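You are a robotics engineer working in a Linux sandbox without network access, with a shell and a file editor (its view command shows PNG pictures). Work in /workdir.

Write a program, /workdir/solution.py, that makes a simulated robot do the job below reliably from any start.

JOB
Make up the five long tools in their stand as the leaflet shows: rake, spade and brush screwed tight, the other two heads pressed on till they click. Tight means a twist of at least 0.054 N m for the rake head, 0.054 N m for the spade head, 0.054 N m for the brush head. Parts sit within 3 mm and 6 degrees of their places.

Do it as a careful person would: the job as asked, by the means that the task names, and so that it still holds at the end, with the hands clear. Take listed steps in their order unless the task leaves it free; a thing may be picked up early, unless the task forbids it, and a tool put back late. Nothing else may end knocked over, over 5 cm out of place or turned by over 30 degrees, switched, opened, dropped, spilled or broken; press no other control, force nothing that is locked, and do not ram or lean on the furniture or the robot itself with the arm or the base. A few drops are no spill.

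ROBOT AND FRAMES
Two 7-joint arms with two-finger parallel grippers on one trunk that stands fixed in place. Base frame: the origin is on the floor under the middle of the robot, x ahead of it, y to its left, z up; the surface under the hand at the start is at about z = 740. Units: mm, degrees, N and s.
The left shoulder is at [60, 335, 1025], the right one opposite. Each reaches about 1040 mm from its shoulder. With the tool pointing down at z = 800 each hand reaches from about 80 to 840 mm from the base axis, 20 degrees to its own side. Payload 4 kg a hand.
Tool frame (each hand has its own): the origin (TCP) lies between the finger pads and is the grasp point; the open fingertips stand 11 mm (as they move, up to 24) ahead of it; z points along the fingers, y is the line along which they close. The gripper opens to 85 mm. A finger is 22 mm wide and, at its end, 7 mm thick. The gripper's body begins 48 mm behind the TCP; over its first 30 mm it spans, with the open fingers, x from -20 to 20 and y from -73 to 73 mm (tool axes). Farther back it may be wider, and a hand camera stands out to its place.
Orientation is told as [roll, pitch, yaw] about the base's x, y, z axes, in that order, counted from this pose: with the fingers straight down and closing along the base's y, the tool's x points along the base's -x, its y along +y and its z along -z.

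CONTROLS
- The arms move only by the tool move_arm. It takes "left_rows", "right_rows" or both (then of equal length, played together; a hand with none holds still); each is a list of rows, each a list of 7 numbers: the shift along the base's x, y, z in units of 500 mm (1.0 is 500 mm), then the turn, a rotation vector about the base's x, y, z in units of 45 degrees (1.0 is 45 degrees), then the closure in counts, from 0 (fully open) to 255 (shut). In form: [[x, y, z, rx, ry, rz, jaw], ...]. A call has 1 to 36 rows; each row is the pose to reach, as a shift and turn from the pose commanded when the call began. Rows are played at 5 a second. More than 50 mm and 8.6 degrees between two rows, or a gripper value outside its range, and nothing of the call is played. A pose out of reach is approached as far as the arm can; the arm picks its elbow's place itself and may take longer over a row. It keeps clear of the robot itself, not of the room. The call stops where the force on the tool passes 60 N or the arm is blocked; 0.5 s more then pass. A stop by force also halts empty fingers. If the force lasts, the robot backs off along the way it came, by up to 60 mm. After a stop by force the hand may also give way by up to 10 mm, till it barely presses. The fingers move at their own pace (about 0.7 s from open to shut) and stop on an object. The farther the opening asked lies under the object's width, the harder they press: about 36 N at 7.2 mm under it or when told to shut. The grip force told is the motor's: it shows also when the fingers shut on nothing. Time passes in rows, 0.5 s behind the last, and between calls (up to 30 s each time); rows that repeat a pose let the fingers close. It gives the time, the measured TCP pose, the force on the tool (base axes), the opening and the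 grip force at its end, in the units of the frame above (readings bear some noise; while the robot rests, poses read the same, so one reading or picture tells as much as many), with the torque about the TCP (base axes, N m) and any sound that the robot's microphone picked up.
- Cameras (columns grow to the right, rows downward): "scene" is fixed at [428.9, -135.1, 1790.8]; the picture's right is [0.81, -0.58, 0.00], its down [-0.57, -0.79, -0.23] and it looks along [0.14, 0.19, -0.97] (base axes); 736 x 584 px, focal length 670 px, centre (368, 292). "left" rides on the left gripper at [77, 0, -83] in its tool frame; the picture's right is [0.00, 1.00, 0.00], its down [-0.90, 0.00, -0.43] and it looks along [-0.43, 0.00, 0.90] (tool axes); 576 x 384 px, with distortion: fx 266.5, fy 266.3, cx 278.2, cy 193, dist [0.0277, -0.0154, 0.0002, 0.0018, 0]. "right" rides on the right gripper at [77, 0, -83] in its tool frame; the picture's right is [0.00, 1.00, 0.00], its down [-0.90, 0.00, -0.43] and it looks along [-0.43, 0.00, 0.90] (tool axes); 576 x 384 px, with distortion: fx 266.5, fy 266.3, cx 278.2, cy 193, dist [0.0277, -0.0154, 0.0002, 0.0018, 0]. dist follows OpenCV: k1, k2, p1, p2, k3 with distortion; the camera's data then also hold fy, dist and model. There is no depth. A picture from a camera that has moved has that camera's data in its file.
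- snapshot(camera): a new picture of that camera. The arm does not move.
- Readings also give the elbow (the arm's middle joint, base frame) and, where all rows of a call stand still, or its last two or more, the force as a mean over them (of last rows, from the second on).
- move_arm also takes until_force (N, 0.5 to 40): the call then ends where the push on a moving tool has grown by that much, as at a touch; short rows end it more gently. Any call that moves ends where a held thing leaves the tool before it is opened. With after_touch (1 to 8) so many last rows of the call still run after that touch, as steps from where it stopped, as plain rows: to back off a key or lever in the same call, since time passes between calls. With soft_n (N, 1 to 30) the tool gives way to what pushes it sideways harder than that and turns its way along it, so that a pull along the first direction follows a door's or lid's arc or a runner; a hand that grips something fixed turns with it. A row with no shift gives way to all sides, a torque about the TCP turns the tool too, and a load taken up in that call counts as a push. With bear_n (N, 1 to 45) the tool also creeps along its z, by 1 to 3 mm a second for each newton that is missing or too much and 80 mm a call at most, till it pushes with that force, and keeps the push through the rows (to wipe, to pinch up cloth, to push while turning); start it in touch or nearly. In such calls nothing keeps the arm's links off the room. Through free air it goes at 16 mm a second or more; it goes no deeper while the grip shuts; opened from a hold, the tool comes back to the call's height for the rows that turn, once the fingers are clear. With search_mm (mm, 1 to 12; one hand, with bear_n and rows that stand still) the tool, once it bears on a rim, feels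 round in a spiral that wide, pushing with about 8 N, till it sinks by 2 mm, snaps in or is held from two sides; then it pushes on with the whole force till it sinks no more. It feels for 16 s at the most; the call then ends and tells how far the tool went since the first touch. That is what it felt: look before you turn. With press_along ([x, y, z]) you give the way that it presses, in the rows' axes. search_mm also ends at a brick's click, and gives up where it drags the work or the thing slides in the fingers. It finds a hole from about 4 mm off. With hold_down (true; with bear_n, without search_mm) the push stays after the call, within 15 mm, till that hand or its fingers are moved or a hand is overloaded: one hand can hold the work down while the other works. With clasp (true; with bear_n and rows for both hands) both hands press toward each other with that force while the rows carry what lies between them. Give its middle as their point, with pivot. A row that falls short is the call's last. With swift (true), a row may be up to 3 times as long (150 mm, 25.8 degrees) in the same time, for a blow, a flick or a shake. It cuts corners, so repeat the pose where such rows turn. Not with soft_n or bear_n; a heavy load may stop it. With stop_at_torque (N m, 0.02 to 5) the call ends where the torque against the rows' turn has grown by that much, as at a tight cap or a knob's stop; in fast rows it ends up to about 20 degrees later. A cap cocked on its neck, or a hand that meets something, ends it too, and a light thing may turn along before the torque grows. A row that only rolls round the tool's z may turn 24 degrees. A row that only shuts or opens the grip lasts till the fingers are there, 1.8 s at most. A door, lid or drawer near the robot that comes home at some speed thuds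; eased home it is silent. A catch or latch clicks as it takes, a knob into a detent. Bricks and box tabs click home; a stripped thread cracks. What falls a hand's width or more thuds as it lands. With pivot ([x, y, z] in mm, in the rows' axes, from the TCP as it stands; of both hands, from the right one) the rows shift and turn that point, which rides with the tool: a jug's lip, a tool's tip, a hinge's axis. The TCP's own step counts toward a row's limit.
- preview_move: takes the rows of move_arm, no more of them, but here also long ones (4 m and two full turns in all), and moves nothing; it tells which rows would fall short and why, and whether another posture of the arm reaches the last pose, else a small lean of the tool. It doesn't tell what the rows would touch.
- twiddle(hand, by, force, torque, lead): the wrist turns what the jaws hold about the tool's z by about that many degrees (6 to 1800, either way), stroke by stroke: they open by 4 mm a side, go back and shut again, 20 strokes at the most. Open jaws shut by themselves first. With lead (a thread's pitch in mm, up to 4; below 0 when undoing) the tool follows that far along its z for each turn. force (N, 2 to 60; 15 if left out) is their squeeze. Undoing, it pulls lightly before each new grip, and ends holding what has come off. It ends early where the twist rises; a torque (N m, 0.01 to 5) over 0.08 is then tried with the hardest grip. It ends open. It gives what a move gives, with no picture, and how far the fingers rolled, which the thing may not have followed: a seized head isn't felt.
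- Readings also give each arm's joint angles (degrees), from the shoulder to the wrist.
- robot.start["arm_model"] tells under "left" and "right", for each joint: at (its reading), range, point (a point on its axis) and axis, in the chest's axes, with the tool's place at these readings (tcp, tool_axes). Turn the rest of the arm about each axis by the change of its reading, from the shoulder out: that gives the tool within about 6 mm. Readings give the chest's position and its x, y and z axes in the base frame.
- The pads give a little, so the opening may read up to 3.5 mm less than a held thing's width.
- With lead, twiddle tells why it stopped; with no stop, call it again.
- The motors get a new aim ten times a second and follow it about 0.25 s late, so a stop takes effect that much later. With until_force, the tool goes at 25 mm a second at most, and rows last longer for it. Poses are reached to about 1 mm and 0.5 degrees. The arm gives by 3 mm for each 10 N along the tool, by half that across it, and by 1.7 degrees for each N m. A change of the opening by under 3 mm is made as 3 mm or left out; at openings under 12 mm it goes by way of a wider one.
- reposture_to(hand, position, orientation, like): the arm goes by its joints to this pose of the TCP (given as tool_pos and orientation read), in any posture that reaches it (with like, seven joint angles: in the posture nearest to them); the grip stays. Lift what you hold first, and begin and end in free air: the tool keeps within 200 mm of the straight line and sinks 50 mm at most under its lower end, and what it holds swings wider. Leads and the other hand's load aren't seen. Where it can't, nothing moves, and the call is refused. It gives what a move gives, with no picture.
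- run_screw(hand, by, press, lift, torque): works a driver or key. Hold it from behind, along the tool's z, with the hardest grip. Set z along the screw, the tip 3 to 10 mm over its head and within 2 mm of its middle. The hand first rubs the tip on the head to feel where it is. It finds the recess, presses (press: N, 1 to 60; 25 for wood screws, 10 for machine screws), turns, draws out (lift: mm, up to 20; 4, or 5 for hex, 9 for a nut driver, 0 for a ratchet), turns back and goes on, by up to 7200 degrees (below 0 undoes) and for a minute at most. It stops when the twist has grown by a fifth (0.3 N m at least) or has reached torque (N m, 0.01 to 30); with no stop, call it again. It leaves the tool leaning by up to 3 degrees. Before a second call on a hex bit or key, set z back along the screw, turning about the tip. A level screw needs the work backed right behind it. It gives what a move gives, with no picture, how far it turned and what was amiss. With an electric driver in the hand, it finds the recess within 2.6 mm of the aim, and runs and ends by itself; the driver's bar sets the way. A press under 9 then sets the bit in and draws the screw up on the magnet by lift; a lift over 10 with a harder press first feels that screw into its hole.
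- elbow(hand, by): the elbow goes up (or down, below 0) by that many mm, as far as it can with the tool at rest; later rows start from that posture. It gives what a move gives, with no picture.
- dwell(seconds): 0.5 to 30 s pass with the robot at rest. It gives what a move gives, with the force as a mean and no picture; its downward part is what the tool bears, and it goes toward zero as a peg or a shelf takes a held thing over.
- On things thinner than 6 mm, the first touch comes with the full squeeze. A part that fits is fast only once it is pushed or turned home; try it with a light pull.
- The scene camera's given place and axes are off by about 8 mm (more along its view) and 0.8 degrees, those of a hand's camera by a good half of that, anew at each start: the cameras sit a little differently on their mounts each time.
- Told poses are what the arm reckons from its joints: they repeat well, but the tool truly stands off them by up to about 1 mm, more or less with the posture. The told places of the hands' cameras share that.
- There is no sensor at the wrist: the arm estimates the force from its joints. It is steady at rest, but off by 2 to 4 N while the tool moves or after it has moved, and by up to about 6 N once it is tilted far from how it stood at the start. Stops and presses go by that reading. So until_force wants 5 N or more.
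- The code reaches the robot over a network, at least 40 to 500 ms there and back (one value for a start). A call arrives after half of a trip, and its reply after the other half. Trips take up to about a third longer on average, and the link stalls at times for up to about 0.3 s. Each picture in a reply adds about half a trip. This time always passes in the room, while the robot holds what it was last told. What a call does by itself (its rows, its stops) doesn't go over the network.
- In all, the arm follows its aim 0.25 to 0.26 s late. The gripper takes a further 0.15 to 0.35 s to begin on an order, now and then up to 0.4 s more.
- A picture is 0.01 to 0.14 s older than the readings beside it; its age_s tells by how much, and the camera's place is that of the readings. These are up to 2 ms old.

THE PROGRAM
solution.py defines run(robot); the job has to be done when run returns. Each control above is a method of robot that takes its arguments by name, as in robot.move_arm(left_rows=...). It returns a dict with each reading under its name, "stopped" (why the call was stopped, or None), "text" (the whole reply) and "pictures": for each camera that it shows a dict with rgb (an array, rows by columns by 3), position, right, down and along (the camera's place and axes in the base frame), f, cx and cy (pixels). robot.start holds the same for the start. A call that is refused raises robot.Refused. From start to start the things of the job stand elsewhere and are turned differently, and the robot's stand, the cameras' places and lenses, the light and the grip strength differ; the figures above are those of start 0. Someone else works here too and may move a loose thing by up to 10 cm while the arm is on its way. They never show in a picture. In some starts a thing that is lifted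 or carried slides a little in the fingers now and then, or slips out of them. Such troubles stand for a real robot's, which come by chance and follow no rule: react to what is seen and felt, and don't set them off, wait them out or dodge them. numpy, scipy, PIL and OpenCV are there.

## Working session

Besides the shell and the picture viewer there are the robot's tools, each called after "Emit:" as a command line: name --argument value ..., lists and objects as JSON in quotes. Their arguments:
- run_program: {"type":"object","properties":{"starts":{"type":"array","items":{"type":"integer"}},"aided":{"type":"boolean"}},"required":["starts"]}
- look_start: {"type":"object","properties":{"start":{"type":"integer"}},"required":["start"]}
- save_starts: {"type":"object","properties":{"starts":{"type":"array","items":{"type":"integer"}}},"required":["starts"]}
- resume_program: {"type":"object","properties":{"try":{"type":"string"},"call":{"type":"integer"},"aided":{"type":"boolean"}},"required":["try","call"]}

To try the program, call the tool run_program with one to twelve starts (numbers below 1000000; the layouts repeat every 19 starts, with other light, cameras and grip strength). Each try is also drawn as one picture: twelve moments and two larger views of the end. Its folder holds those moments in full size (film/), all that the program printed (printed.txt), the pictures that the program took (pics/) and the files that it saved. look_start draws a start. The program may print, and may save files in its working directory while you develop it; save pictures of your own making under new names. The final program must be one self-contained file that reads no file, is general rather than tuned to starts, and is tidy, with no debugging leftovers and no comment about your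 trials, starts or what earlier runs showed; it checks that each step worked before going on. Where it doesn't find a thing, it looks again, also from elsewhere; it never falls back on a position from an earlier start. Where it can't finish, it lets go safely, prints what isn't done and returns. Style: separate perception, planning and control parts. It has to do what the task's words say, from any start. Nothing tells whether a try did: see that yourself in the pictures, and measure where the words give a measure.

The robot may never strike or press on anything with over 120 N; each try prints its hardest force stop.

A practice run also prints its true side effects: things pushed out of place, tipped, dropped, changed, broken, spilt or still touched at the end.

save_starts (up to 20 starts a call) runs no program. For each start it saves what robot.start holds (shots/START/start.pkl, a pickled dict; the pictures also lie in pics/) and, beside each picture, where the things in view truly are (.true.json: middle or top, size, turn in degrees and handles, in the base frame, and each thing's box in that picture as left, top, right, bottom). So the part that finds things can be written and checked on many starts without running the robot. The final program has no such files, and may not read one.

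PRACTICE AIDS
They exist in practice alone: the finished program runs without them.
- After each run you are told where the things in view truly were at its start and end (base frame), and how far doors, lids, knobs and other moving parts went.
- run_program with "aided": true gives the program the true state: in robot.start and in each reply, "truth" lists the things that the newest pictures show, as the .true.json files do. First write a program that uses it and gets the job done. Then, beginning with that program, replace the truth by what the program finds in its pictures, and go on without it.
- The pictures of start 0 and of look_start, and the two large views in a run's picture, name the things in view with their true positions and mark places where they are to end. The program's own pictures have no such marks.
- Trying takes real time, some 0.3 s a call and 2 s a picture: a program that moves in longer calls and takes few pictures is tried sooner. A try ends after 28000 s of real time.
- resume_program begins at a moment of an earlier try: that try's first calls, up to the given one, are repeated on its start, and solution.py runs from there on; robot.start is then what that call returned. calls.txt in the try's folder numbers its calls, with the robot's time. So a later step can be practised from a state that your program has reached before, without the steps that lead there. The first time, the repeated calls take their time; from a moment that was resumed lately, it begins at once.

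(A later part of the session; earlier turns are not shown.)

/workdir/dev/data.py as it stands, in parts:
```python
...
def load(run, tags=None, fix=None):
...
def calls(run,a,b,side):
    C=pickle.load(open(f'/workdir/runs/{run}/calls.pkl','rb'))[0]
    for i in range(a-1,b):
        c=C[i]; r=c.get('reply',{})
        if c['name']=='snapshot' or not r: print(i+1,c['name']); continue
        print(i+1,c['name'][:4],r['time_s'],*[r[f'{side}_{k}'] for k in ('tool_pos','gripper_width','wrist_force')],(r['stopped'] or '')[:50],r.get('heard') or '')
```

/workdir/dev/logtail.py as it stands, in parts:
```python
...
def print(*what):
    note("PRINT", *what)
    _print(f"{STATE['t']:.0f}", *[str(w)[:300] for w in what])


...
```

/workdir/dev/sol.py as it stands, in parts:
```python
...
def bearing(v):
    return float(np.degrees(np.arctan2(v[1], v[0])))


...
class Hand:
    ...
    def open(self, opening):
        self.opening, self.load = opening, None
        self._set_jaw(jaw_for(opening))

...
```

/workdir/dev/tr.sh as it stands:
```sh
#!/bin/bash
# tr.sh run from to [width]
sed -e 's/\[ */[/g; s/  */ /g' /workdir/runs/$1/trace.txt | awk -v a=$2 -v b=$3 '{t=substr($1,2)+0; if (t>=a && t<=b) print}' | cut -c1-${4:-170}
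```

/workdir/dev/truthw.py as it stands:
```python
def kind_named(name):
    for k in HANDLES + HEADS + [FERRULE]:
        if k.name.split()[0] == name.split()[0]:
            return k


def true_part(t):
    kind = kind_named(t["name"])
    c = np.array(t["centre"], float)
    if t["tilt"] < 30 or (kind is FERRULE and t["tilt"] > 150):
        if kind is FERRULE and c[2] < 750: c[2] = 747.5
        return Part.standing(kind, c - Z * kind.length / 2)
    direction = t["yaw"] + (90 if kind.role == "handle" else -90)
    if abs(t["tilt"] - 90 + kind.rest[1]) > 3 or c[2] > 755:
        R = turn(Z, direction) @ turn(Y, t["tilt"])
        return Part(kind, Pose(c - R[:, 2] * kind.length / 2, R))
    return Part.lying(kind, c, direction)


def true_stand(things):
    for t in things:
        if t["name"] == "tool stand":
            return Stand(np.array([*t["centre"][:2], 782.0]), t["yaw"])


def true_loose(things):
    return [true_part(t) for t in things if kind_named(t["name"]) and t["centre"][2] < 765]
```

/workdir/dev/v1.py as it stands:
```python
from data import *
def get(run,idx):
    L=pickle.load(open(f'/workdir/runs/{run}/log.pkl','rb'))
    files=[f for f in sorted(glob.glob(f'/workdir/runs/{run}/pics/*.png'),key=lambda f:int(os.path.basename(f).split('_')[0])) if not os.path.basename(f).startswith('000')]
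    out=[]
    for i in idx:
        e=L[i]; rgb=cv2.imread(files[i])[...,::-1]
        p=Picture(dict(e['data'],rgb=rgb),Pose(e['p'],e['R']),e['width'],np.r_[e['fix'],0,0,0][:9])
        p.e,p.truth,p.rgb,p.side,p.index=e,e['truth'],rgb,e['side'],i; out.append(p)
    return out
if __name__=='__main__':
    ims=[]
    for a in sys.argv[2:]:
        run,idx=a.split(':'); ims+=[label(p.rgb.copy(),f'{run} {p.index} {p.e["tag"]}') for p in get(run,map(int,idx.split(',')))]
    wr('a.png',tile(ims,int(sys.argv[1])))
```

```bash
cd /workdir; cat src/p3_plans.py
```

```text
# ======================================================================================================
# Planning: looks, grasps, and the ways into the stand
# ======================================================================================================

CAMERA_AXIS = unit([-0.43, 0.0, 0.90])
STRAIGHT_DOWN = 25.5    # the lean at which a hand's camera looks straight down
TABLE_GAP = 1.5         # left between the fingers and the table
SCREW_OPENING = 22.0


def look_pose(target, distance, camera_side=0.0, lean=STRAIGHT_DOWN):
    R = tool_axes(camera_side, lean)
    return Pose(target - R @ (distance * CAMERA_AXIS + CAMERA_PLACE), R)


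def close_looks(part):
    """Lists of poses for a look at a part from above and, to tell how high a raised part is, for one at a slant."""
    return [[look_pose(part.middle, distance, side, lean) for distance in (230.0, 300.0, 370.0)
             for side in (0.0, 40.0, -40.0) for lean in leans]
            for leans in [(STRAIGHT_DOWN, 12.0, 40.0), (55.0, -5.0)][:1 + part.raised]]


def inspection(stand, slot, distance=235.0, side=0.0, lean=62.0):
    """From here the camera sees one whole tool and the marks on the stand."""
    return look_pose(stand.hole(slot) + 55.0 * Z, distance, stand.inward + side, lean)


def between(a, b, count):
    shift, twist = a.way_to(b)
    return [Pose(a.p + share * shift, Rotation.from_rotvec(share * twist, degrees=True).as_matrix() @ a.R)
            for share in np.linspace(0.0, 1.0, count)]


@dataclass(frozen=True)
class Style:
    """A way of taking a part."""
    side: float         # the bearing of the camera from a lying part's tip, or from a standing part's face
    lean: float
    play: float         # the room between each finger and the part
    askew: float = 0.0  # the angle by which the fingers will swing the part into line
    back: float = 0.0   # how much nearer to its base than usual the part is taken; below 0, a head goes by its bulk
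    high: float = 0.0   # how much less deep than usual the fingers go
    roll: float = 0.0   # the hand's tilt towards one finger


@dataclass(frozen=True, eq=False)
class Grasp:
    """Where the fingers take a part, how wide they are before and after, and how it then sits in the tool's frame."""
    pose: Pose
    opening: float
    width: float
    held: Part
    style: Style = None
    cost: float = 0.0

    @property
    def hover(self):
        return self.pose.shifted(-90.0 * self.pose.R[:, 2])

    @property
    def lifted(self):
        return self.pose.shifted(45.0 * Z)


def grasp_of(part, style, cost=0.0):
    kind, sin, cos = part.kind, np.sin(np.radians(style.lean)), np.cos(np.radians(style.lean))
    tip_height = TABLE_GAP + style.high + FINGER_HALF_WIDTH * abs(sin)
    width = kind.width if style.back >= 0.0 else 2 * kind.bulk[0]
    if part.steep:
        facing = bearing(part.pose.R[:, 0]) + style.side
        model = Part.standing(kind, part.pose.p, facing) if part.axis[2] > 0 else part
        foot = part.at(0.0 if part.axis[2] > 0 else kind.hold)
        tip = foot + heading(facing) * FINGER_HALF_WIDTH * cos * np.sign(sin) + tip_height * Z
    else:
        flat, hold = Part.lying(kind, part.middle, bearing(part.axis)), kind.hold - style.back
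        model = Part(kind, flat.pose.turned(turn(Z, style.askew), flat.at(min(hold - 9.0, kind.length - 7.5))))
        facing = bearing(model.axis) + style.side
        rise, slant = flat.at(7.0)[2] - TABLE - tip_height, sin * np.cos(np.radians(style.side))
        edge = min((FINGER_HALF_WIDTH - rise * slant) / cos, rise * cos / slant if slant > 0.01 else np.inf)
        tip = (model.at(hold) - heading(bearing(model.axis)) * edge) * [1, 1, 0] + (TABLE + tip_height) * Z
    R = tool_axes(facing, style.lean)
    pose = Pose(tip - R[:, 2] * fingertip(width), R)
    if style.roll:
        pose = pose.turned(turn(model.axis, style.roll), model.at(7.0))
    held = model.rolled(90.0 * part.on_edge).held_by(pose)
    if part.raised and not part.steep:
        tilt = turn(np.cross(part.axis, Z), part.slope - flat.slope)
        pose = pose.turned(tilt, flat.middle).shifted(part.middle - flat.middle)
    return Grasp(pose, width + 2 * style.play, width, held, style, cost)


@lru_cache(maxsize=None)
def suited(kind, style):
    """A style for a lying part, drawn back along a head's socket till the fingers miss its bulk. None if that
    leaves too little to hold, or if the open fingers would land on the part."""
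    part = Part.lying(kind, np.zeros(2), 0.0)
    whole, bulk = Space(part_blocks(part)), Space(part_blocks(part)[-1:])
    by_socket = kind.role == "head" and style.back >= 0.0
    for back in np.arange(8.0 if by_socket else 1.0):
        grasp = grasp_of(part, replace(style, back=style.back + back))
        wide, shut = (placed(hand_shape(round(opening)), grasp.pose.p, grasp.pose.R) for opening in (grasp.opening, grasp.width))
        if whole.room(wide) > 1.5 and (not by_socket or bulk.room(shut) > 0.5):
            return grasp.style
    return None


def grasps_in(part, styles, cost_of):
    """The grasps in those of the styles that suit a part, the best first."""
    styles = styles if part.steep else filter(None, (suited(part.kind, style) for style in styles))
    return sorted((grasp_of(part, style, cost_of(style)) for style in styles), key=lambda grasp: grasp.cost)


def fitting_grasps(part):
    """Grasps with which a part can go straight into the stand."""
    if part.raised:
        return []
    if part.steep:
        leans = (38.0, 46.0, 54.0, 33.0)
        styles = [Style(side, lean, play) for lean in leans for side in np.arange(0.0, 360.0, 15.0) for play in (7.0, 4.0)]
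    else:   # upright fingers reach deepest round a head's thin socket
        leans = (0.0, -5.0, -12.0, -19.0) if part.kind.role == "head" else (-12.0, -5.0, -19.0)
        styles = [Style(0.0, lean, play, askew) for lean in leans for play in (6.0, 4.0)
                  for askew in ((0.0, 180.0) if part.kind is FERRULE else (0.0,))]
    weight = 3.0 if part.kind.role == "head" else 1.0
    return grasps_in(part, styles, lambda style: weight * abs(style.lean - leans[0]) + 4 * (7.0 - style.play))


def moving_grasps(part):
    """Grasps that only have to bring a part to a better spot on the table."""
    spare = 2.0 if part.raised else 0.0     # its height is less well known
    if part.steep:
        leans = (12.0, -12.0, 25.0, 38.0, 52.0) if part.axis[2] > 0 else (-12.0, -25.0, -38.0)
        styles = [Style(side, lean, play, high=spare + high) for lean in leans for side in np.arange(0.0, 360.0, 20.0)
                  for play, high in ((7.0, 0.0), (4.0, 0.0), (4.0, 2.0))]
    else:
        bulky = part.kind in (TAMPER, WIPER) and not part.on_edge
        backs = (0.0, 20.0, 38.0) if part.kind.role == "handle" else (0.0, -27.0) if bulky else (0.0,)
        styles = [Style(side, lean, play, askew, back, spare + high, roll)
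                  for lean in (0.0, 12.0, -12.0, 25.0, 38.0, 52.0) for side in (0.0, 180.0)
                  for askew in (0.0, 15.0, -15.0, 30.0, -30.0)
                  for play, high, roll in ((11.0, 0.0, 0.0), (6.0, 0.0, 0.0), (6.0, 2.0, 0.0), (5.0, 3.0, 12.0), (5.0, 3.0, -12.0))
                  for back in backs]
    return grasps_in(part, styles, lambda style: abs(style.lean) / 4 + 15 * abs(style.back) / part.kind.hold + abs(style.askew)
                     + abs(style.roll) + 3 * (11.0 - style.play) + 5 * style.high)


def release_of(held, width):
    """The grasp that sets a held part on the table as it would rest there, or as near to that as the hand can.
    A wiper that is held on edge is tipped so far that it falls flat."""
    kind, opening = held.kind, width + 14.0

    def unrest(tool):
        part = held.carried_to(tool)
        on_edge = max(abs(part.pose.R[2, 1]) - 0.5, 0.0) if kind is WIPER else 0.0
        slope = min(abs(part.slope - kind.rest[1]), 90.0 - part.slope if kind is FERRULE else np.inf)
        return slope + 100 * on_edge + 10 * abs(tool.R[2, 1])

    tool = min((Pose(np.zeros(3), tool_axes(0.0, lean, roll)) for lean in np.arange(-20.0, 55.0)
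                for roll in (0.0, 12.0, -12.0, 45.0, -45.0)), key=unrest)
    fingers = tool.world(np.concatenate(finger_bodies(width) + finger_bodies(opening))) - TABLE_GAP * Z
    lowest = np.concatenate([fingers, *corners_of([held.carried_to(tool)])])[:, 2].min()
    return Grasp(tool.shifted((TABLE - lowest) * Z), opening, width, held)


def carrying(held, goal):
    """The tool pose that brings a held part to where `goal` is."""
    R = goal.pose.R @ held.pose.R.T
    return Pose(goal.pose.p - R @ held.pose.p, R)


@dataclass(frozen=True, eq=False)
class Fitting:
    """The tool poses of a part's way into the stand."""
    home: Pose
    drop: float         # how far above its home the part is clear of the stand and the handle
    swing: float

    @staticmethod
    def of(held, seated, swing):
        seated = Part(seated.kind, seated.pose.turned(turn(Z, swing)))
        drop = {"handle": HOLE_DEPTH, "ferrule": HANDLES[0].length - GRIP_LENGTH, "head": 10.0}[seated.kind.role]
        return Fitting(carrying(held, seated), drop, swing)

    @property
    def away(self):
        return -heading(bearing(self.home.R[:, 2]))

    @property
    def above(self):
        return self.home.shifted((self.drop + 6.0) * Z)

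    @property
    def entry(self):
        return self.above.shifted(10.0 * Z)

    @property
    def approach(self):
        return self.entry.shifted(55.0 * self.away)

    @property
    def withdrawn(self):
        return self.home.shifted(60.0 * self.away + 15.0 * Z)

    def sighting(self, dot, distance):
        """From here the camera sees both the held part and the marks on the stand."""
        lean = np.degrees(np.arccos(-self.home.R[2, 2]))
        return look_pose(dot, distance, bearing(-self.away), min(lean, 62.0))


@dataclass(frozen=True, eq=False)
class Stroke:
    """A clockwise swing of the level hand round the socket of a head."""
    axis: np.ndarray
    first: float
    last: float

    @property
    def angle(self):
        return self.first - self.last

    def at(self, share):
        R = tool_axes(self.first - share * self.angle, 78.0)
        return Pose(self.axis + 2.0 * Z - R[:, 2] * (fingertip(2 * SOCKET_RADIUS) - 8.0), R)

    def through(self, start, end):
        count = int(np.ceil(abs(end - start) * self.angle / 8.0))
        return [self.at(share) for share in np.linspace(start, end, count + 1)[1:]]

    @property
    def entry(self):
        return self.at(0.5).shifted(-55.0 * self.at(0.5).R[:, 2])


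@dataclass(frozen=True, eq=False)
class Press:
    """The level hand with shut fingers over the top of a head."""
    axis: np.ndarray
    length: float
    side: float

    @property
    def over(self):
        R = tool_axes(self.side, 78.0)
        return Pose(self.axis + (self.length + FINGER_HALF_WIDTH + 14.0) * Z - R[:, 2] * (fingertip(0.0) - 3.0), R)

    @property
    def entry(self):
        return self.over.shifted(-55.0 * heading(self.side))


class Planner:
    """Plans for one arm in the world as it is known, while the other arm rests."""

    def __init__(self, chain, q, world, others=()):
        self.chain, self.q, self.world, self.others = chain, q, world, list(others)

    def reach(self, opening, load=None, world=None):
        return Reach(self.chain, obstacles(world or self.world) + self.others, opening, load)

    def look(self, poses):
        """Postures for those of the poses that are in reach and free for the open hand."""
        reach = self.reach(85.0)
        for pose in poses:
            if self.chain.stretch(pose) > 10.0 and reach.hand_room([pose]) > 15.0:
                yield from (q for _, q in reach.postures([pose], self.q)[:2])

    def pick(self, part, grasp, margin=2.5):
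        """(cost, posture) over the part for a grasp, or None."""
        poses = [grasp.hover, grasp.pose, grasp.lifted]
        if min(self.chain.stretch(pose) for pose in poses) < 10.0:
            return None
        reach = self.reach(grasp.opening, world=self.world.without(part))
        room = reach.hand_room(between(grasp.hover, grasp.pose, 7) + between(grasp.pose, grasp.lifted, 4))
        postures = reach.postures(poses, self.q) if room > margin else []
        doubt = 5 * max(8.0 - room, 0.0) + 40 * self.world.missed.count((part.kind, grasp.style.side, grasp.style.lean))
        return (grasp.cost + postures[0][0] + doubt, postures[0][1]) if postures else None

    def fit(self, held, slot, aside=0.0):
        """(cost, fitting, postures to sight it from) for bringing a held part into the stand, or None."""
        kind, world = held.kind, self.world
        near = self.reach(kind.width + 14.0, world=replace(world, fitted={f for f in world.fitted if f[1] != slot}))
        laden, found = self.reach(kind.width, held), []
        round_part = kind in (FERRULE, BRUSH, TAMPER)
        swings = (15.0, 30.0) if round_part else (3.0, 10.0, 20.0, 30.0) if kind.screwed else ()
        for swing in (0.0, *np.outer(swings, (1, -1)).flat):
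            fitting = Fitting.of(held, world.stand.seated(kind, slot), swing)
            poses = [fitting.approach, fitting.above, fitting.home, fitting.withdrawn]
            for distance in (215.0, 250.0, 290.0) if near.hand_room(poses) > 5.0 else ():
                sighting = fitting.sighting(world.stand.dot(slot) + aside * heading(world.stand.yaw), distance)
                clear = laden.hand_room([sighting]) > 12.0 and laden.hand_room(between(sighting, poses[0], 6)) > 5.0
                postures = near.postures([sighting, *poses], self.q) if clear else []
                if postures:
                    found.append((postures[0][0] + abs(swing) * (1 if round_part else 15), fitting, [q for _, q in postures]))
                    break
            if found and (found[-1][0] < 45.0 or not round_part):
                break
        return min(found, key=lambda plan: plan[0], default=None)

    def pick_and_fit(self, part, slot):
        """(cost, grasp, posture) for the best grasp that takes a part straight into the stand, or None."""
        best, fits = None, {}
        for grasp in fitting_grasps(part):
            if best is not None and grasp.cost > best[0] - 15.0:
                break
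            pick, lean = self.pick(part, grasp), grasp.style.lean
            if pick is not None and lean not in fits:
                fits[lean] = self.fit(grasp.held, slot)
            if pick is not None and fits[lean] is not None and (best is None or pick[0] < best[0]):
                best = (pick[0], grasp, pick[1], fits[lean][0])
        return None if best is None else (best[0] + best[3], best[1], best[2])

    def pick_to_move(self, part):
        """(cost, grasp, posture) for the best grasp that gets a part off its spot, or None."""
        best = None
        for grasp in moving_grasps(part):
            if best is not None and grasp.cost > best[0] - 15.0:
                break
            pick = self.pick(part, grasp)
            if pick is not None and (best is None or pick[0] < best[0]):
                best = (pick[0], grasp, pick[1])
        return best

    def put_down(self, held, width, suits):
        """Yields (part, grasp, posture) for free spots where a held part can be let go."""
        world, grasp, kind = self.world, release_of(held, width), held.kind
        part = held.carried_to(grasp.pose)
        reach, space = self.reach(grasp.opening), Space(obstacles(world)[1:])
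        stands, choices = kind is FERRULE and part.steep, []
        spots = grid(np.arange(world.front + 50.0, 780.0, 30.0), np.arange(world.border + 40.0, world.wall - 60.0, 30.0), 0.0)
        spots = spots.reshape(-1, 3)
        for direction in np.arange(-135.0, 181.0, 45.0):
            shape = usual_shapes(kind)[1] if stands else Part.lying(kind, np.zeros(2), direction)
            spheres = placed(part_shape(shape), spots, np.eye(3))
            room = np.minimum(space.room(spheres), spheres[..., 0].min(axis=1) - world.front - 20.0)
            costs = np.linalg.norm(spots[:, :2] - [540.0, 0.6 * self.chain.shoulder[1]], axis=1) - 4 * room.clip(0, 50)
            choices += [(costs[i] + abs(direction) / 2, direction, Part(kind, shape.pose.shifted(spots[i])))
                        for i in np.flatnonzero(room > 10.0)]
        for _, direction, there in sorted(choices, key=lambda choice: choice[0])[:200]:
            spin_by = turn(Z, direction - (0.0 if stands else bearing(part.axis)))
            moved = replace(grasp, pose=grasp.pose.turned(spin_by, part.middle).shifted((there.middle - part.middle) * [1, 1, 0]))
            poses = [moved.lifted, moved.pose, moved.hover]
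            postures = reach.postures(poses, self.q) if reach.hand_room(poses) > 8.0 else []
            if postures and suits(there):
                yield there, moved, postures[0][1]

    def lead_in(self, slot, side, poses):
        """(cost, posture) for looking at a tool, such that the arm can go on from there through some poses."""
        reach = self.reach(85.0)
        for distance in (235.0, 270.0):
            view = inspection(self.world.stand, slot, distance, side - self.world.stand.inward)
            postures = reach.postures([view, *poses], self.q) if reach.hand_room([view]) > 15.0 else []
            if postures:
                return postures
        return []

    def screwing(self, head):
        """(cost, stroke, postures to look from) for the widest stroke round a head on its stud, or None."""
        world, axis = self.world, self.world.stand.seated(head, head.slot).pose.p
        reach = self.reach(SCREW_OPENING, world=replace(world, fitted={f for f in world.fitted if f[1] != head.slot}))
        sides = world.stand.inward + np.arange(50.0, -51.0, -5.0)
        poses = [Stroke(axis, side, side).at(0.0) for side in sides]
        free = [reach.hand_room([pose]) > 6.0 and self.chain.stretch(pose) > 10.0 for pose in poses]
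        strokes = [Stroke(axis, sides[a], sides[b]) for a in range(len(sides)) for b in range(a + 6, len(sides))
                   if all(free[a:b + 1])]
        for stroke in sorted(strokes, key=lambda stroke: -stroke.angle):
            poses = [stroke.entry, *map(stroke.at, (0.5, 0.0, 0.5, 1.0))]
            postures = self.lead_in(head.slot, stroke.last + stroke.angle / 2, poses)
            if postures:
                return postures[0][0] - stroke.angle, stroke, [q for _, q in postures]
        return None

    def pressing(self, head):
        """(cost, press, postures to look from) for pressing a head on, or None."""
        axis = self.world.stand.seated(head, head.slot).pose.p
        for side in self.world.stand.inward + np.array([0.0, 20.0, -20.0]):
            press = Press(axis, head.length, side)
            postures = self.lead_in(head.slot, side, [press.entry, press.over])
            if postures:
                return postures[0][0], press, [q for _, q in postures]
        return None
```

```bash
cd /workdir/dev; python -c "
from data import *
calls('030_start33',748,762,'left');calls('030_start33',748,762,'right')" | cut -c1-200; grep -h "sink -> touch of 28" ../runs/0{28,29,30}_*/trace.txt | sed -e 's/\[ */[/g; s/  */ /g' | awk '{print $NF}' | sort -n | tr '\n' ' '
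```

```text
748 repo 1489.2 [441.5, 318.9, 1171.5] 85.1 [0.2, -1.9, 0.5]  
749 repo 1492.6 [441.5, 318.8, 1171.6] 85.1 [0.3, -2.1, 0.2]  
750 dwel 1493.7 [441.5, 318.8, 1171.6] 85.1 [0.3, -2.1, 0.3]  
751 snapshot
752 move 1495.9 [441.6, 318.9, 1171.6] 85.1 [0.3, -2.1, 0.7]  
753 move 1497.3 [441.5, 318.8, 1171.7] 85.1 [0.3, -2.2, 0.7]  
754 move 1498.1 [441.5, 318.8, 1171.6] 85.1 [0.2, -2.2, 0.7]  
755 move 1500.6 [441.4, 318.8, 1171.7] 85.1 [-0.1, -2.4, 0.7] stopped in row 9 (right hand): the force on the to 
756 move 1501.8 [441.5, 318.8, 1171.6] 85.1 [0.0, -2.3, 0.7]  
757 move 1503.4 [441.5, 318.8, 1171.6] 85.1 [-0.1, -2.1, 0.5]  
758 repo 1505.9 [441.5, 318.8, 1171.6] 85.1 [-0.2, -2.0, 0.0]  
759 move 1507.5 [441.5, 318.8, 1171.6] 85.1 [-0.3, -2.0, 0.1]  
760 dwel 1508.6 [441.5, 318.8, 1171.6] 85.1 [-0.3, -2.0, 0.0]  
761 snapshot
762 repo 1509.7 [441.5, 318.8, 1171.6] 85.1 [-0.2, -2.0, 0.1]  
748 repo 1489.2 [546.4, -90.3, 828.4] 14.0 [0.4, -1.3, 0.7]  
749 repo 1492.6 [533.2, -46.7, 847.0] 14.0 [2.8, -0.6, 0.1]  
750 dwel 1493.7 [533.5, -46.8, 847.3] 14.0 [2.6, -0.6, 0.1]  
751 snapshot
752 move 1495.9 [579.5, -47.7, 929.0] 14.0 [3.1, -1.1, -1.8]  
753 move 1497.3 [635.4, -49.2, 928.9] 14.0 [1.4, -1.6, 0.1]  
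754 move 1498.1 [635.0, -49.4, 919.0] 14.0 [3.5, -1.7, -0.5]  
755 move 1500.6 [635.6, -48.7, 907.3] 14.0 [2.9, -0.8, 1.0] stopped in row 9 (right hand): the force on the to 
756 move 1501.8 [635.1, -48.7, 907.4] 23.5 [2.6, -0.8, -0.8]  
757 move 1503.4 [575.3, -47.6, 922.4] 23.5 [3.1, 0.2, -0.3]  
758 repo 1505.9 [550.0, -47.5, 917.3] 23.5 [3.2, -1.2, -1.4]  
759 move 1507.5 [550.1, -47.6, 917.5] 85.1 [3.2, -1.2, -1.4]  
760 dwel 1508.6 [550.1, -47.6, 917.4] 85.1 [3.3, -1.3, -1.4]  
761 snapshot
762 repo 1509.7 [550.1, -47.6, 917.4] 85.1 [3.3, -1.3, -1.3]  
899.2 900.5 901.0 901.1 901.1 901.1 901.4 901.5 901.5 901.5 901.7 901.8 901.8 901.9 901.9 902.0 902.0 902.1 902.1 902.1 902.2 902.2 902.3 902.3 902.3 902.3 902.3 902.4 902.4 902.4 902.5 902.5 902.5 902.5 902.5 902.6 902.6 902.6 902.6 902.7 902.7 902.7 902.8 902.8 903.0 903.0 903.0 903.0 903.0 903.0 903.1 903.2 903.2 903.2 903.3 903.3 903.4 903.4 903.4 903.5 903.5 903.6 903.6 903.7 903.7 903.7 903.8 903.8 904.0 904.2 904.2 904.3 904.3 904.6 904.6 905.1 905.8 906.0 906.3 907.1 907.1 907.2 907.9 908.0 908.0 908.1 908.1 908.8 908.8 908.9 909.4 909.5 
```

```bash
cd /workdir/dev; ./tr.sh 030_start43 760 1250 150 | grep -v refit_stand | awk 'NR<14 || /twist/==0 || NR%4==0' | head -70
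```

```text
[770s c444 p57] twist rake 400.0 0.09 True
[803s c452 p57] twist rake 720.0 0.158 True
[813s c457 p57] twist rake 800.0 0.012 True
[846s c465 p57] twist rake 1120.0 -0.021 True
[879s c473 p57] twist rake 1440.0 -0.15 True
[890s c478 p57] twist rake 1520.0 0.101 True
[900s c483 p57] twist rake 1600.0 0.038 True
[911s c488 p57] twist rake 1680.0 0.186 True
[922s c493 p57] twist rake 1760.0 0.034 True
[933s c498 p57] twist rake 1840.0 0.163 True
[944s c503 p57] twist rake 1920.0 0.021 True
[955s c508 p57] twist rake 2000.0 0.216 True
[966s c513 p57] twist rake 2080.0 -0.074 True
[992s c525 p57] PRINT Setback: the rake did not get tight.
[992s c525 p57] take_stock cpu 16
[1040s c555 p64] refit_seated q 0.45 h 0.3 true err [-1.1 -0.6 0.2] tilt 0 yaw -1
[1040s c555 p64] find_parts 4/4 spa:0.59 bru:0.68 tam:0.56 wip:0.57
[1040s c555 p64] make_up rake 0 cpu 19
[1040s c555 p64] screw 
[1061s c563 p65] refit_seated q 0.43 h 0.2 true err [-0.4 -0.3 0.4] tilt 0 yaw -1
[1087s c576 p65] twist rake 2400.0 0.122 True
[1096s c582 p66] refit_seated q 0.49 h 0.1 true err [-0.5 -0.4 0.2] tilt 0 yaw -1
[1096s c582 p66] make_up spade 1 cpu 19
[1096s c582 p66] pick spade [737. -184. 745.] right [0.0, 0.0, 6.0, 0.0, 1.0, 0.0, 0.0] 
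[1113s c590 p67] refit_loose q 0.66 moved [0.4 0.1 0. ] err [-0.8 0.3 -0.2] tilt 99
[1120s c595 p67] fit spade 1 
[1121s c597 p68] refit_held q 0.70 moved [0.7 -1. 0.4] 10.6deg w 13.5 err [-0.1 -0.3 -0.8] tilt 99
[1132s c603 p69] refit_held q 0.64 moved [-0.5 0. -0.2] 2.9deg w 13.5 err [0.8 -0.2 -0.4] tilt 37
[1140s c607 p69] sink -> touch of 28.0 at 13.0 N: tcp [726.70825365 90.33070142 903.27306192] f [4.4 2.7 -0.7] w 13.5 base z 903.1
[1143s c609 p69] screw 
[1166s c618 p70] refit_seated q 0.43 h 2.6 true err [0.1 -0.3 -2.9] tilt 0 yaw 2
[1216s c636 p70] twist spade 385.0 -0.034 True
```

```bash
cd /workdir/dev; for r in ../runs/029_* ../runs/030_*; do echo $(basename $r); for h in rake spade brush; do grep "twist $h" $r/trace.txt | awk '{printf "%d:%s ", $6, $7} END{print ""}'; done; done | cut -c1-220; python - <<'E'
from data import *
C=pickle.load(open('/workdir/runs/030_start43/calls.pkl','rb'))[0]
for i in range(468,520):
    c=C[i]; r=c.get('reply',{})
    s='left' if 'left_rows' in c['args'] else 'right' if 'right_rows' in c['args'] else s
    print(i+1,c['name'][:4],s[0],r['time_s'],r[f'{s}_tool_pos'],r[f'{s}_gripper_width'],r[f'{s}_wrist_force'],r[f'{s}_torque'])
E
```

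```text
029_start10
80:0.016 400:-0.008 720:-0.009 800:0.004 1120:0.014 1440:0.029 1520:0.22 1600:0.156 
55:0.008 385:-0.031 770:0.03 1100:-0.033 1485:0.152 1540:0.322 
55:-0.005 385:0.034 770:0.028 1100:0.003 1485:0.08 1540:0.233 
029_start11
80:0.014 400:0.012 720:0.007 800:-0.025 1120:-0.021 1440:0.021 1520:0.114 1600:0.08 
40:-0.029 360:0.011 400:-0.018 720:0.015 760:-0.005 1080:0.002 1120:0.032 1440:0.183 1480:0.33 1520:0.335 
50:0.036 400:-0.031 750:-0.15 1100:-0.113 1450:0.071 1500:0.29 
029_start12
80:-0.018 400:-0.001 720:0.01 800:0.005 1120:-0.006 1440:0.003 1520:0.142 1600:0.163 
55:0.03 385:0.007 770:-0.002 1100:-0.012 1485:0.065 1540:0.086 
55:0.033 385:0.023 770:0.001 1100:-0.166 1485:0.016 1540:-0.025 1595:0.003 1650:0.11 1705:0.25 
029_start13



029_start3
80:0.0 400:-0.02 720:0.008 800:-0.096 1120:-0.017 1440:-0.013 1520:0.106 1600:0.112 
50:0.069 400:-0.062 750:0.013 1100:0.011 1450:-0.013 1500:0.149 1550:-0.151 1600:-0.063 1650:0.069 1700:0.026 1750:0.015 1800:0.07 1850:0.04 1900:0.061 1950:0.076 
55:0.001 385:0.063 770:0.024 1100:0.043 1485:0.101 1540:0.042 1595:0.031 1650:0.091 1705:0.038 1760:0.084 1815:0.19 
029_start8
35:-0.023 385:-0.004 735:0.028 1085:0.015 1470:0.234 1505:0.326 
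45:0.009 360:0.006 405:-0.005 720:0.04 765:-0.025 1080:0.005 1125:0.008 1440:0.004 1485:0.09 1530:0.074 
55:-0.073 385:0.012 770:0.02 1100:-0.014 1485:-0.093 1540:0.106 1595:0.074 
030_start32
80:-0.002 400:-0.001 720:0.01 800:0.021 1120:-0.009 1440:-0.067 1520:0.02 1600:0.055 1680:0.128 
55:0.006 385:-0.001 770:-0.011 1100:0.01 1485:0.108 1540:0.107 
55:-0.002 385:-0.007 770:-0.016 1100:-0.013 1485:0.119 1540:0.196 
030_start33
55:0.019 385:0.009 770:0.018 1100:0.017 1485:0.154 1540:-0.034 1595:0.219 1650:-0.087 1705:0.411 1760:0.015 1815:0.06 1870:0.14 
55:-0.005 385:-0.009 770:0.018 1100:0.033 1485:0.086 1540:0.172 
55:-0.016 385:0.009 770:-0.001 1100:0.006 1485:0.284 1540:0.185 
030_start37
50:0.085 400:-0.024 750:-0.115 1100:-0.009 1450:-0.042 1500:0.135 1550:0.189 
55:-0.019 385:0.163 770:-0.002 1100:-0.011 1485:0.048 1540:0.155 1595:0.063 
55:-0.002 385:-0.004 770:-0.004 1100:0.019 1485:0.151 1540:0.18 
030_start43
80:0.031 400:0.09 720:0.158 800:0.012 1120:-0.021 1440:-0.15 1520:0.101 1600:0.038 1680:0.186 1760:0.034 1840:0.163 1920:0.021 2000:0.216 2080:-0.074 2160:0.188 2240:0.045 2320:0.065 2400:0.122 
55:-0.007 385:-0.034 770:-0.012 1100:-0.007 1485:0.269 1540:0.286 
55:-0.06 385:0.029 770:0.04 1100:0.003 1485:0.408 1540:0.004 1595:0.318 1650:0.115 
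030_start53
80:-0.01 400:0.036 720:0.025 800:-0.02 1120:0.021 1440:-0.015 1520:0.047 1600:0.052 1680:0.172 1760:-0.093 1840:0.161 1920:0.28 
55:0.021 385:-0.056 770:-0.098 1100:-0.006 1485:0.103 1540:-0.091 1595:0.198 1650:0.152 
55:0.011 385:0.01 770:-0.012 1100:0.011 1485:-0.005 1540:0.215 1595:-0.086 1650:-0.101 1705:0.183 1760:0.08 
030_start63
80:0.013 400:0.012 720:-0.016 800:-0.227 1120:0.015 1440:0.007 1520:0.23 1600:0.073 
55:-0.262 385:0.01 770:-0.004 1100:0.0 1485:0.027 1540:0.083 1595:0.303 
55:0.011 385:0.001 770:-0.001 1100:0.014 1485:-0.024 1540:0.471 1595:0.11 
030_start73
60:-0.008 360:0.017 420:0.04 720:0.007 780:-0.002 1080:0.019 1140:-0.167 1440:-0.0 1500:0.234 1560:0.33 
55:0.018 385:0.021 770:-0.004 1100:-0.067 1485:0.258 1540:0.129 
55:-0.023 385:-0.004 770:-0.004 1100:0.001 1485:0.307 1540:0.09 
030_start85
70:-0.01 420:-0.085 770:-0.013 1120:0.01 1470:0.249 1540:0.178 
55:0.009 385:0.011 770:0.005 1100:-0.146 1485:0.29 1540:0.218 
55:0.014 385:-0.01 770:0.011 1100:-0.007 1485:0.202 1540:0.146 
030_start93
80:0.015 400:-0.007 720:-0.077 800:-0.01 1120:0.0 1440:0.032 1520:0.007 1600:0.152 1680:-0.035 1760:-0.029 1840:-0.019 1920:0.001 2000:0.223 2080:0.243 
55:0.164 385:-0.008 770:0.025 1100:0.001 1485:0.19 1540:0.099 
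55:0.011 385:-0.012 770:0.004 1100:0.0 1485:0.081 1540:0.143 
469 move l 871.1 [730.5, 134.3, 906.9] 21.4 [-0.3, -2.2, -0.4] [-0.07, -0.07, 0.13]
470 move l 875.0 [734.2, 155.8, 907.1] 13.9 [-0.4, -2.8, 1.9] [0.37, 0.15, 0.47]
471 dwel l 876.2 [734.4, 155.6, 907.1] 13.9 [-0.5, -2.7, 1.1] [0.39, 0.18, 0.46]
472 move l 877.7 [734.3, 155.7, 906.9] 21.4 [-0.5, -3.7, 1.9] [0.48, 0.25, 0.6]
473 dwel l 878.9 [734.4, 155.7, 907.1] 21.4 [-0.5, -3.7, 1.9] [0.49, 0.24, 0.6]
474 move l 882.2 [730.2, 134.9, 906.6] 21.4 [-2.7, -3.5, 0.3] [-0.12, -0.09, 0.15]
475 move l 886.1 [734.4, 155.7, 907.1] 13.5 [2.7, -4.5, 1.9] [0.56, 0.21, 0.33]
476 dwel l 887.3 [734.5, 155.7, 907.1] 13.5 [2.5, -4.5, 1.3] [0.56, 0.25, 0.32]
477 move l 888.5 [734.5, 155.7, 907.1] 22.1 [2.8, -4.7, 1.1] [0.53, 0.18, 0.23]
478 dwel l 889.6 [734.5, 155.7, 907.0] 22.1 [2.7, -4.7, 1.0] [0.54, 0.16, 0.22]
479 move l 893.0 [730.3, 135.1, 906.6] 22.1 [-0.9, -0.5, -1.0] [-0.16, -0.02, -0.25]
480 move l 896.9 [734.1, 155.7, 906.7] 13.9 [2.7, -4.9, 1.2] [0.59, 0.02, 0.42]
481 dwel l 898.0 [734.2, 155.6, 906.7] 13.9 [2.6, -5.0, 0.6] [0.63, 0.0, 0.43]
482 move l 899.3 [734.2, 155.6, 906.7] 22.1 [1.7, -5.0, 0.2] [0.53, 0.01, 0.39]
483 dwel l 900.4 [734.2, 155.6, 906.6] 22.1 [1.7, -5.0, 0.2] [0.54, 0.0, 0.38]
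484 move l 903.7 [730.4, 134.8, 906.6] 22.1 [1.5, -3.8, -0.4] [-0.08, 0.0, 0.34]
485 move l 907.7 [734.2, 155.5, 907.0] 13.9 [0.5, -3.5, 0.2] [0.33, -0.02, 0.51]
486 dwel l 908.8 [734.3, 155.4, 907.0] 13.9 [0.4, -3.4, -0.4] [0.32, -0.02, 0.51]
487 move l 910.0 [734.5, 155.4, 906.9] 22.1 [0.4, -3.8, 1.2] [0.51, 0.14, 0.34]
488 dwel l 911.2 [734.4, 155.4, 906.7] 22.1 [0.4, -3.8, 1.2] [0.49, 0.12, 0.32]
489 move l 914.5 [730.7, 135.0, 906.3] 22.1 [-0.4, -1.0, 0.8] [-0.24, -0.04, -0.03]
490 move l 918.4 [734.4, 155.8, 906.8] 13.9 [2.5, -6.4, -0.3] [0.3, -0.02, 0.45]
491 dwel l 919.6 [734.5, 155.9, 906.7] 13.9 [2.4, -6.3, -0.3] [0.29, 0.02, 0.43]
492 move l 920.8 [734.5, 155.9, 906.8] 21.4 [2.5, -6.8, -0.1] [0.36, 0.02, 0.36]
493 dwel l 921.9 [734.5, 155.9, 906.7] 21.4 [2.4, -6.9, -0.2] [0.34, 0.03, 0.39]
494 move l 925.3 [730.7, 135.0, 906.4] 21.4 [-1.7, -2.3, 0.0] [-0.3, -0.03, 0.01]
495 move l 929.4 [733.9, 155.5, 907.0] 13.9 [1.3, -4.6, 1.0] [0.5, -0.12, 0.7]
496 dwel l 930.5 [734.0, 155.4, 906.9] 13.9 [1.2, -4.4, 0.5] [0.52, -0.09, 0.67]
497 move l 931.7 [734.2, 155.5, 906.9] 22.1 [1.4, -4.6, -0.1] [0.32, 0.06, 0.52]
498 dwel l 932.9 [734.2, 155.4, 906.9] 22.1 [1.5, -4.6, 0.0] [0.33, 0.05, 0.51]
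499 move l 936.2 [730.3, 134.9, 906.8] 22.1 [-1.2, -3.4, -2.6] [-0.02, -0.37, 0.2]
500 move l 940.2 [734.8, 155.5, 906.8] 13.5 [1.8, -3.5, 1.4] [0.38, 0.04, 0.44]
501 dwel l 941.3 [734.9, 155.3, 906.7] 13.5 [1.8, -3.3, 0.7] [0.41, 0.06, 0.43]
502 move l 943.0 [734.9, 155.3, 906.6] 22.1 [1.6, -3.8, 0.8] [0.43, 0.09, 0.38]
503 dwel l 944.1 [734.9, 155.3, 906.7] 22.1 [1.5, -3.8, 0.8] [0.46, 0.08, 0.4]
504 move l 947.4 [730.3, 134.5, 907.1] 22.1 [-0.1, -2.4, -0.5] [-0.12, -0.13, 0.04]
505 move l 951.3 [734.7, 155.4, 906.9] 13.5 [2.6, -5.1, 2.1] [0.56, 0.09, 0.54]
506 dwel l 952.5 [734.8, 155.3, 906.9] 13.5 [2.4, -5.1, 1.5] [0.56, 0.12, 0.55]
507 move l 953.7 [734.9, 155.4, 906.9] 22.1 [2.5, -4.5, 0.0] [0.42, 0.08, 0.3]
508 dwel l 954.8 [734.9, 155.4, 906.9] 22.1 [2.4, -4.6, 0.1] [0.42, 0.1, 0.34]
509 move l 958.2 [730.0, 134.9, 906.8] 22.1 [-0.7, -2.0, 0.5] [-0.25, -0.04, 0.09]
510 move l 962.1 [734.6, 155.7, 906.9] 13.5 [2.7, -4.7, 2.5] [0.58, 0.29, 0.46]
511 dwel l 963.2 [734.6, 155.6, 906.9] 13.5 [2.7, -4.7, 1.8] [0.61, 0.3, 0.46]
512 move l 964.4 [734.7, 155.6, 906.9] 22.1 [0.6, -4.3, 1.1] [0.5, 0.06, 0.52]
513 dwel l 965.6 [734.7, 155.5, 906.8] 22.1 [0.5, -4.3, 1.1] [0.5, 0.05, 0.51]
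514 move l 968.9 [730.3, 134.8, 906.3] 22.1 [-1.1, -2.9, -1.5] [-0.11, -0.31, 0.34]
515 move l 973.0 [734.1, 155.6, 906.7] 13.9 [1.1, -2.4, 2.0] [0.72, 0.15, 0.59]
516 dwel l 974.2 [734.1, 155.4, 906.6] 13.9 [1.1, -2.4, 1.9] [0.74, 0.19, 0.6]
517 move l 975.4 [734.2, 155.4, 906.7] 21.4 [0.1, -2.4, 3.4] [0.74, 0.35, 0.41]
518 dwel l 976.5 [734.2, 155.5, 906.6] 21.4 [0.1, -2.4, 3.5] [0.75, 0.36, 0.4]
519 move l 979.8 [730.4, 134.6, 907.1] 21.4 [-1.7, -1.4, 0.1] [-0.21, -0.09, -0.19]
520 move l 984.0 [734.5, 155.4, 906.7] 13.5 [2.6, -4.3, 2.0] [0.53, 0.1, 0.55]
```

```bash
cd /workdir/dev; for r in ../runs/028_* ../runs/029_* ../runs/030_*; do echo -n "$(basename $r): "; awk '/make_up wiper/{f=1} f' $r/trace.txt | grep -E "refit_seated|pick wiper|snap" | sed -e 's/\[ */[/g; s/  */ /g' | awk '/pick/{printf "| pick %s %s %s ", $9,$10,$11} /snap/{printf "snap "} /refit_seated/{printf "(h%s t%s y%s) ", $8, $(NF-2), $NF} END{print ""}'; done; ls ../runs/030_start53
```

```text
028_start10: 
028_start11: 
028_start12: (h4.2 t0 y-45) snap (h1.4 t4 y-45) | pick right [180.0, 12.0, (h0.8 t4 y-45) | pick right [0.0, -12.0, (h1.0 t4 y-45) | pick right [0.0, -12.0, (h0.8 t4 y-45) | pick right [0.0, -12.0, (h1.0 t4 y-45) | pick right [0.0, -12.0, (h1.0 t4 y-45) | pick right [0.0, -12.0, (h0.8 t4 y-45) | pick left [0.0, 38.0, 
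028_start13: 
028_start2: | pick right [0.0, -12.0, snap (h0.2 t2 y1) (h-0.1 t0 y0) 
028_start4: | pick left [0.0, -12.0, (h4.3 t0 y-1) snap (h-0.5 t1 y-1) 
028_start7: | pick right [0.0, -12.0, (h4.0 t0 y0) snap (h-0.8 t0 y0) 
028_start8: 
029_start10: | pick right [0.0, 0.0, (h3.8 t0 y0) snap (h1.1 t4 y0) 
029_start11: | pick left [0.0, 0.0, (h-1.8 t90 y79) (h7.2 t90 y79) | pick right [0.0, -25.0, (h-2.2 t90 y79) (h6.2 t90 y79) | pick left [320.0, -12.0, (h-1.7 t90 y79) (h-7.0 t90 y79) | pick right [180.0, -25.0, (h-2.3 t90 y79) (h6.4 t90 y79) | pick left [140.0, -12.0, 
029_start12: | pick left [0.0, 0.0, (h4.7 t1 y0) snap (h-0.2 t0 y0) 
029_start13: 
029_start3: | pick right [0.0, 0.0, (h5.4 t0 y0) snap (h2.2 t4 y-1) (h1.7 t4 y-1) (h1.9 t4 y-1) (h0.3 t0 y0) 
029_start8: | pick right [0.0, 0.0, (h4.9 t2 y1) snap (h0.8 t2 y0) 
030_start32: | pick right [0.0, 0.0, (h5.1 t0 y0) snap (h0.2 t0 y-1) 
030_start33: | pick right [0.0, 0.0, (h1.3 t90 y-11) (h1.3 t90 y-11) (h-10.6 t90 y-11) (h-0.1 t90 y-11) (h-10.6 t90 y-11) | pick left [0.0, 52.0, | pick left [0.0, 0.0, (h2.5 t0 y1) snap (h-0.3 t0 y1) 
030_start37: | pick right [0.0, 0.0, (h4.6 t1 y0) snap (h0.4 t2 y-1) 
030_start43: | pick left [0.0, 0.0, (h4.6 t1 y-1) snap (h0.5 t2 y-1) 
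030_start53: | pick right [0.0, 0.0, (h5.1 t1 y8) snap (h-0.2 t0 y7) 
030_start63: | pick right [0.0, 0.0, (h4.5 t0 y0) snap (h1.5 t4 y0) 
030_start73: | pick right [0.0, 0.0, (h2.1 t1 y-1) snap (h-0.4 t0 y-1) 
030_start85: | pick right [0.0, 0.0, snap (h1.1 t3 y0) (h1.3 t3 y0) (h-0.2 t0 y-1) 
030_start93: | pick right [0.0, 0.0, snap (h1.3 t3 y-5) (h-0.1 t0 y-5) 
calls.pkl
calls.txt
film
film.png
log.pkl
pics
printed.txt
solution.py
trace.txt
```

```bash
cd /workdir/dev; for s in 53 93; do awk '/make_up wiper/{f=1} f' ../runs/030_start$s/trace.txt | sed -e 's/\[ */[/g; s/  */ /g' | cut -c1-170; done; python - <<'E'
from v1 import *
for run in ('030_start53','030_start93','030_start43','030_start32'):
    L=pickle.load(open(f'/workdir/runs/{run}/log.pkl','rb'))
    for i,e in enumerate(L):
        if e['task']==('wiper',4):
            t=[t for t in e['truth'] if t['name'].startswith('wiper')]
            s=[t for t in e['truth'] if t['name'].startswith('tool')]
            w=[t for t in e['truth'] if t['name'].startswith('white')]
            print(run,i,e['tag'],[(x['centre'],x['yaw'],x['tilt']) for x in t],[x['yaw'] for x in s],[x['yaw'] for x in w],round(bearing(e['R'][:,1]),1),e['width'])
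E
```

```text
[1460s c749 p73] make_up wiper 4 cpu 19
[1460s c749 p73] pick wiper [627. -331. 748.] right [0.0, 0.0, 6.0, 0.0, 1.0, 0.0, 0.0] 
[1474s c757 p74] refit_loose q 0.65 moved [-0.7 -0.7 0. ] err [-0.8 -0.2 0. ] tilt 90
[1480s c762 p74] fit wiper 4 
[1481s c764 p75] refit_held q 0.67 moved [1.1 -0.2 0.7] 0.0deg w 14.0 err [0.5 -0.3 0.1] tilt 90
[1491s c769 p76] refit_held q 0.62 moved [-0.7 0.2 -0.4] 0.0deg w 14.0 err [0.4 -0.3 -0.7] tilt 28
[1491s c769 p76] refit_stand err [-0.6 0.6] z 782.0 yaw 0.6
[1498s c773 p76] sink -> touch of 28.0 at 13.0 N: tcp [685.49140249 -90.65619141 911.67592772] f [-0.7 2.2 -0.8] w 13.7 base z 908.8
[1504s c779 p76] sink -> touch of 28.0 at 13.0 N: tcp [688.79140249 -91.45619141 906.07592772] f [0.1 1.3 1.3] w 13.7 base z 903.2
[1507s c781 p76] press 
[1512s c785 p77] refit_stand err [-0.8 1. ] z 781.8 yaw 0.6
[1512s c785 p77] refit_seated q 0.63 h 5.1 true err [-0.4 1.1 -5.2] tilt 1 yaw 8
[1521s c789 p77] heard snap
[1521s c789 p77] sink -> touch of 51.4 at 28.0 N: tcp [685.89140249 -89.25619141 960.97592772] f [-1. 2.6 1.5] w 0.0
[1528s c795 p78] refit_stand err [-0.2 0.9] z 781.8 yaw -0.4
[1528s c795 p78] refit_seated q 0.64 h -0.2 true err [-0. 0. -0.2] tilt 0 yaw 7
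[1528s c795 p78] finish 
[1540s c800 p78] PRINT All five tools are made up.
[1540s c800 p78] PRINT end, cpu 20, 78 pictures
[1620s c740 p78] make_up wiper 4 cpu 28
[1620s c740 p78] pick wiper [608. -400. 748.] right [0.0, 0.0, 6.0, 0.0, 1.0, 0.0, 0.0] 
[1632s c746 p79] refit_loose q 0.61 moved [0.1 -0.8 0. ] err [-0.5 -0.4 0. ] tilt 90
[1641s c751 p79] fit wiper 4 
[1642s c753 p80] refit_held q 0.67 moved [0.6 1. 0.3] 0.0deg w 14.1 err [0.3 -0.1 -0.7] tilt 90
[1652s c758 p81] refit_held q 0.57 moved [0. -0.4 0. ] 0.0deg w 14.1 err [-0.2 0.1 0. ] tilt 28
[1652s c758 p81] refit_stand err [-0.5 0.8] z 781.8 yaw -0.2
[1661s c762 p81] heard snap
[1661s c762 p81] sink -> touch of 28.0 at 13.0 N: tcp [654.15032299 -166.25482364 906.61841426] f [0.7 3. -2. ] w 14.1 base z 903.8
[1665s c764 p81] press 
[1671s c768 p82] refit_stand err [-0.3 1. ] z 781.8 yaw -0.3
[1671s c768 p82] refit_seated q 0.46 h 1.3 true err [-0.1 -0.8 -1.2] tilt 3 yaw -5
[1682s c773 p82] sink -> touch of 51.4 at 28.0 N: tcp [655.75032299 -167.85482364 961.11841426] f [1.1 2.4 0.1] w 0.0
[1688s c775 p82] sink -> touch of 64.4 at 38.0 N: tcp [657.15032299 -165.85482364 960.61841426] f [-0.3 2.4 2.4] w 0.0
[1696s c781 p83] refit_stand err [-0.2 1.1] z 781.8 yaw -0.3
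[1696s c781 p83] refit_seated q 0.52 h -0.1 true err [-0.1 1.2 -0.2] tilt 0 yaw -5
[1696s c781 p83] finish 
[1710s c786 p83] PRINT All five tools are made up.
[1710s c786 p83] PRINT end, cpu 29, 83 pictures
030_start53 73 pick [([627.0, -332.0, 748.0], 114.0, 90)] [-104.0] [-103.0] -72.7 25.4
030_start53 74 check_hold [([627.0, -331.0, 792.0], 114.0, 90)] [-104.0] [-103.0] -65.6 14.0
030_start53 75 check_hold [([612.0, -73.0, 858.0], 77.0, 28)] [-104.0] [-103.0] -103.2 14.0
030_start53 76 come_to [([703.0, -96.0, 928.0], 84.0, 1)] [-104.0] [-103.0] -103.5 85.0
030_start53 77 inspect [([703.0, -95.0, 923.0], 84.0, 0)] [-103.0] [-103.0] -103.2 85.0
030_start93 78 pick [([609.0, -400.0, 748.0], 126.0, 90)] [-99.0] [-99.0] -52.3 25.1
030_start93 79 check_hold [([609.0, -401.0, 793.0], 126.0, 90)] [-99.0] [-99.0] -54.1 14.1
030_start93 80 check_hold [([580.0, -155.0, 857.0], 80.0, 28)] [-99.0] [-99.0] -99.4 14.1
030_start93 81 come_to [([672.0, -169.0, 924.0], 76.0, 3)] [-99.0] [-99.0] -99.0 85.1
030_start93 82 inspect [([672.0, -171.0, 923.0], 76.0, 0)] [-99.0] [-99.0] -99.2 85.1
030_start43 81 pick [([472.0, 29.0, 748.0], 65.0, 90)] [-91.0] [-91.0] -114.9 25.7
030_start43 82 check_hold [([472.0, 28.0, 793.0], 65.0, 90)] [-91.0] [-91.0] -115.4 13.9
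030_start43 83 check_hold [([648.0, -75.0, 858.0], 89.0, 28)] [-91.0] [-91.0] -91.4 13.9
030_start43 84 come_to [([739.0, -77.0, 927.0], 88.0, 1)] [-91.0] [-91.0] -91.5 85.1
030_start43 85 inspect [([740.0, -76.0, 923.0], 88.0, 2)] [-91.0] [-91.0] -91.2 84.8
030_start32 82 pick [([603.0, -125.0, 748.0], -55.0, 90)] [92.0] [-88.0] 125.2 25.7
030_start32 83 check_hold [([603.0, -125.0, 793.0], -55.0, 90)] [92.0] [-88.0] 124.7 13.7
030_start32 84 check_hold [([689.0, 168.0, 857.0], 92.0, 28)] [92.0] [-88.0] -88.4 13.7
030_start32 85 come_to [([729.0, 168.0, 927.0], 92.0, 0)] [92.0] [-88.0] -88.3 84.6
030_start32 86 inspect [([729.0, 169.0, 923.0], 91.0, 0)] [92.0] [-88.0] -88.4 84.6
```

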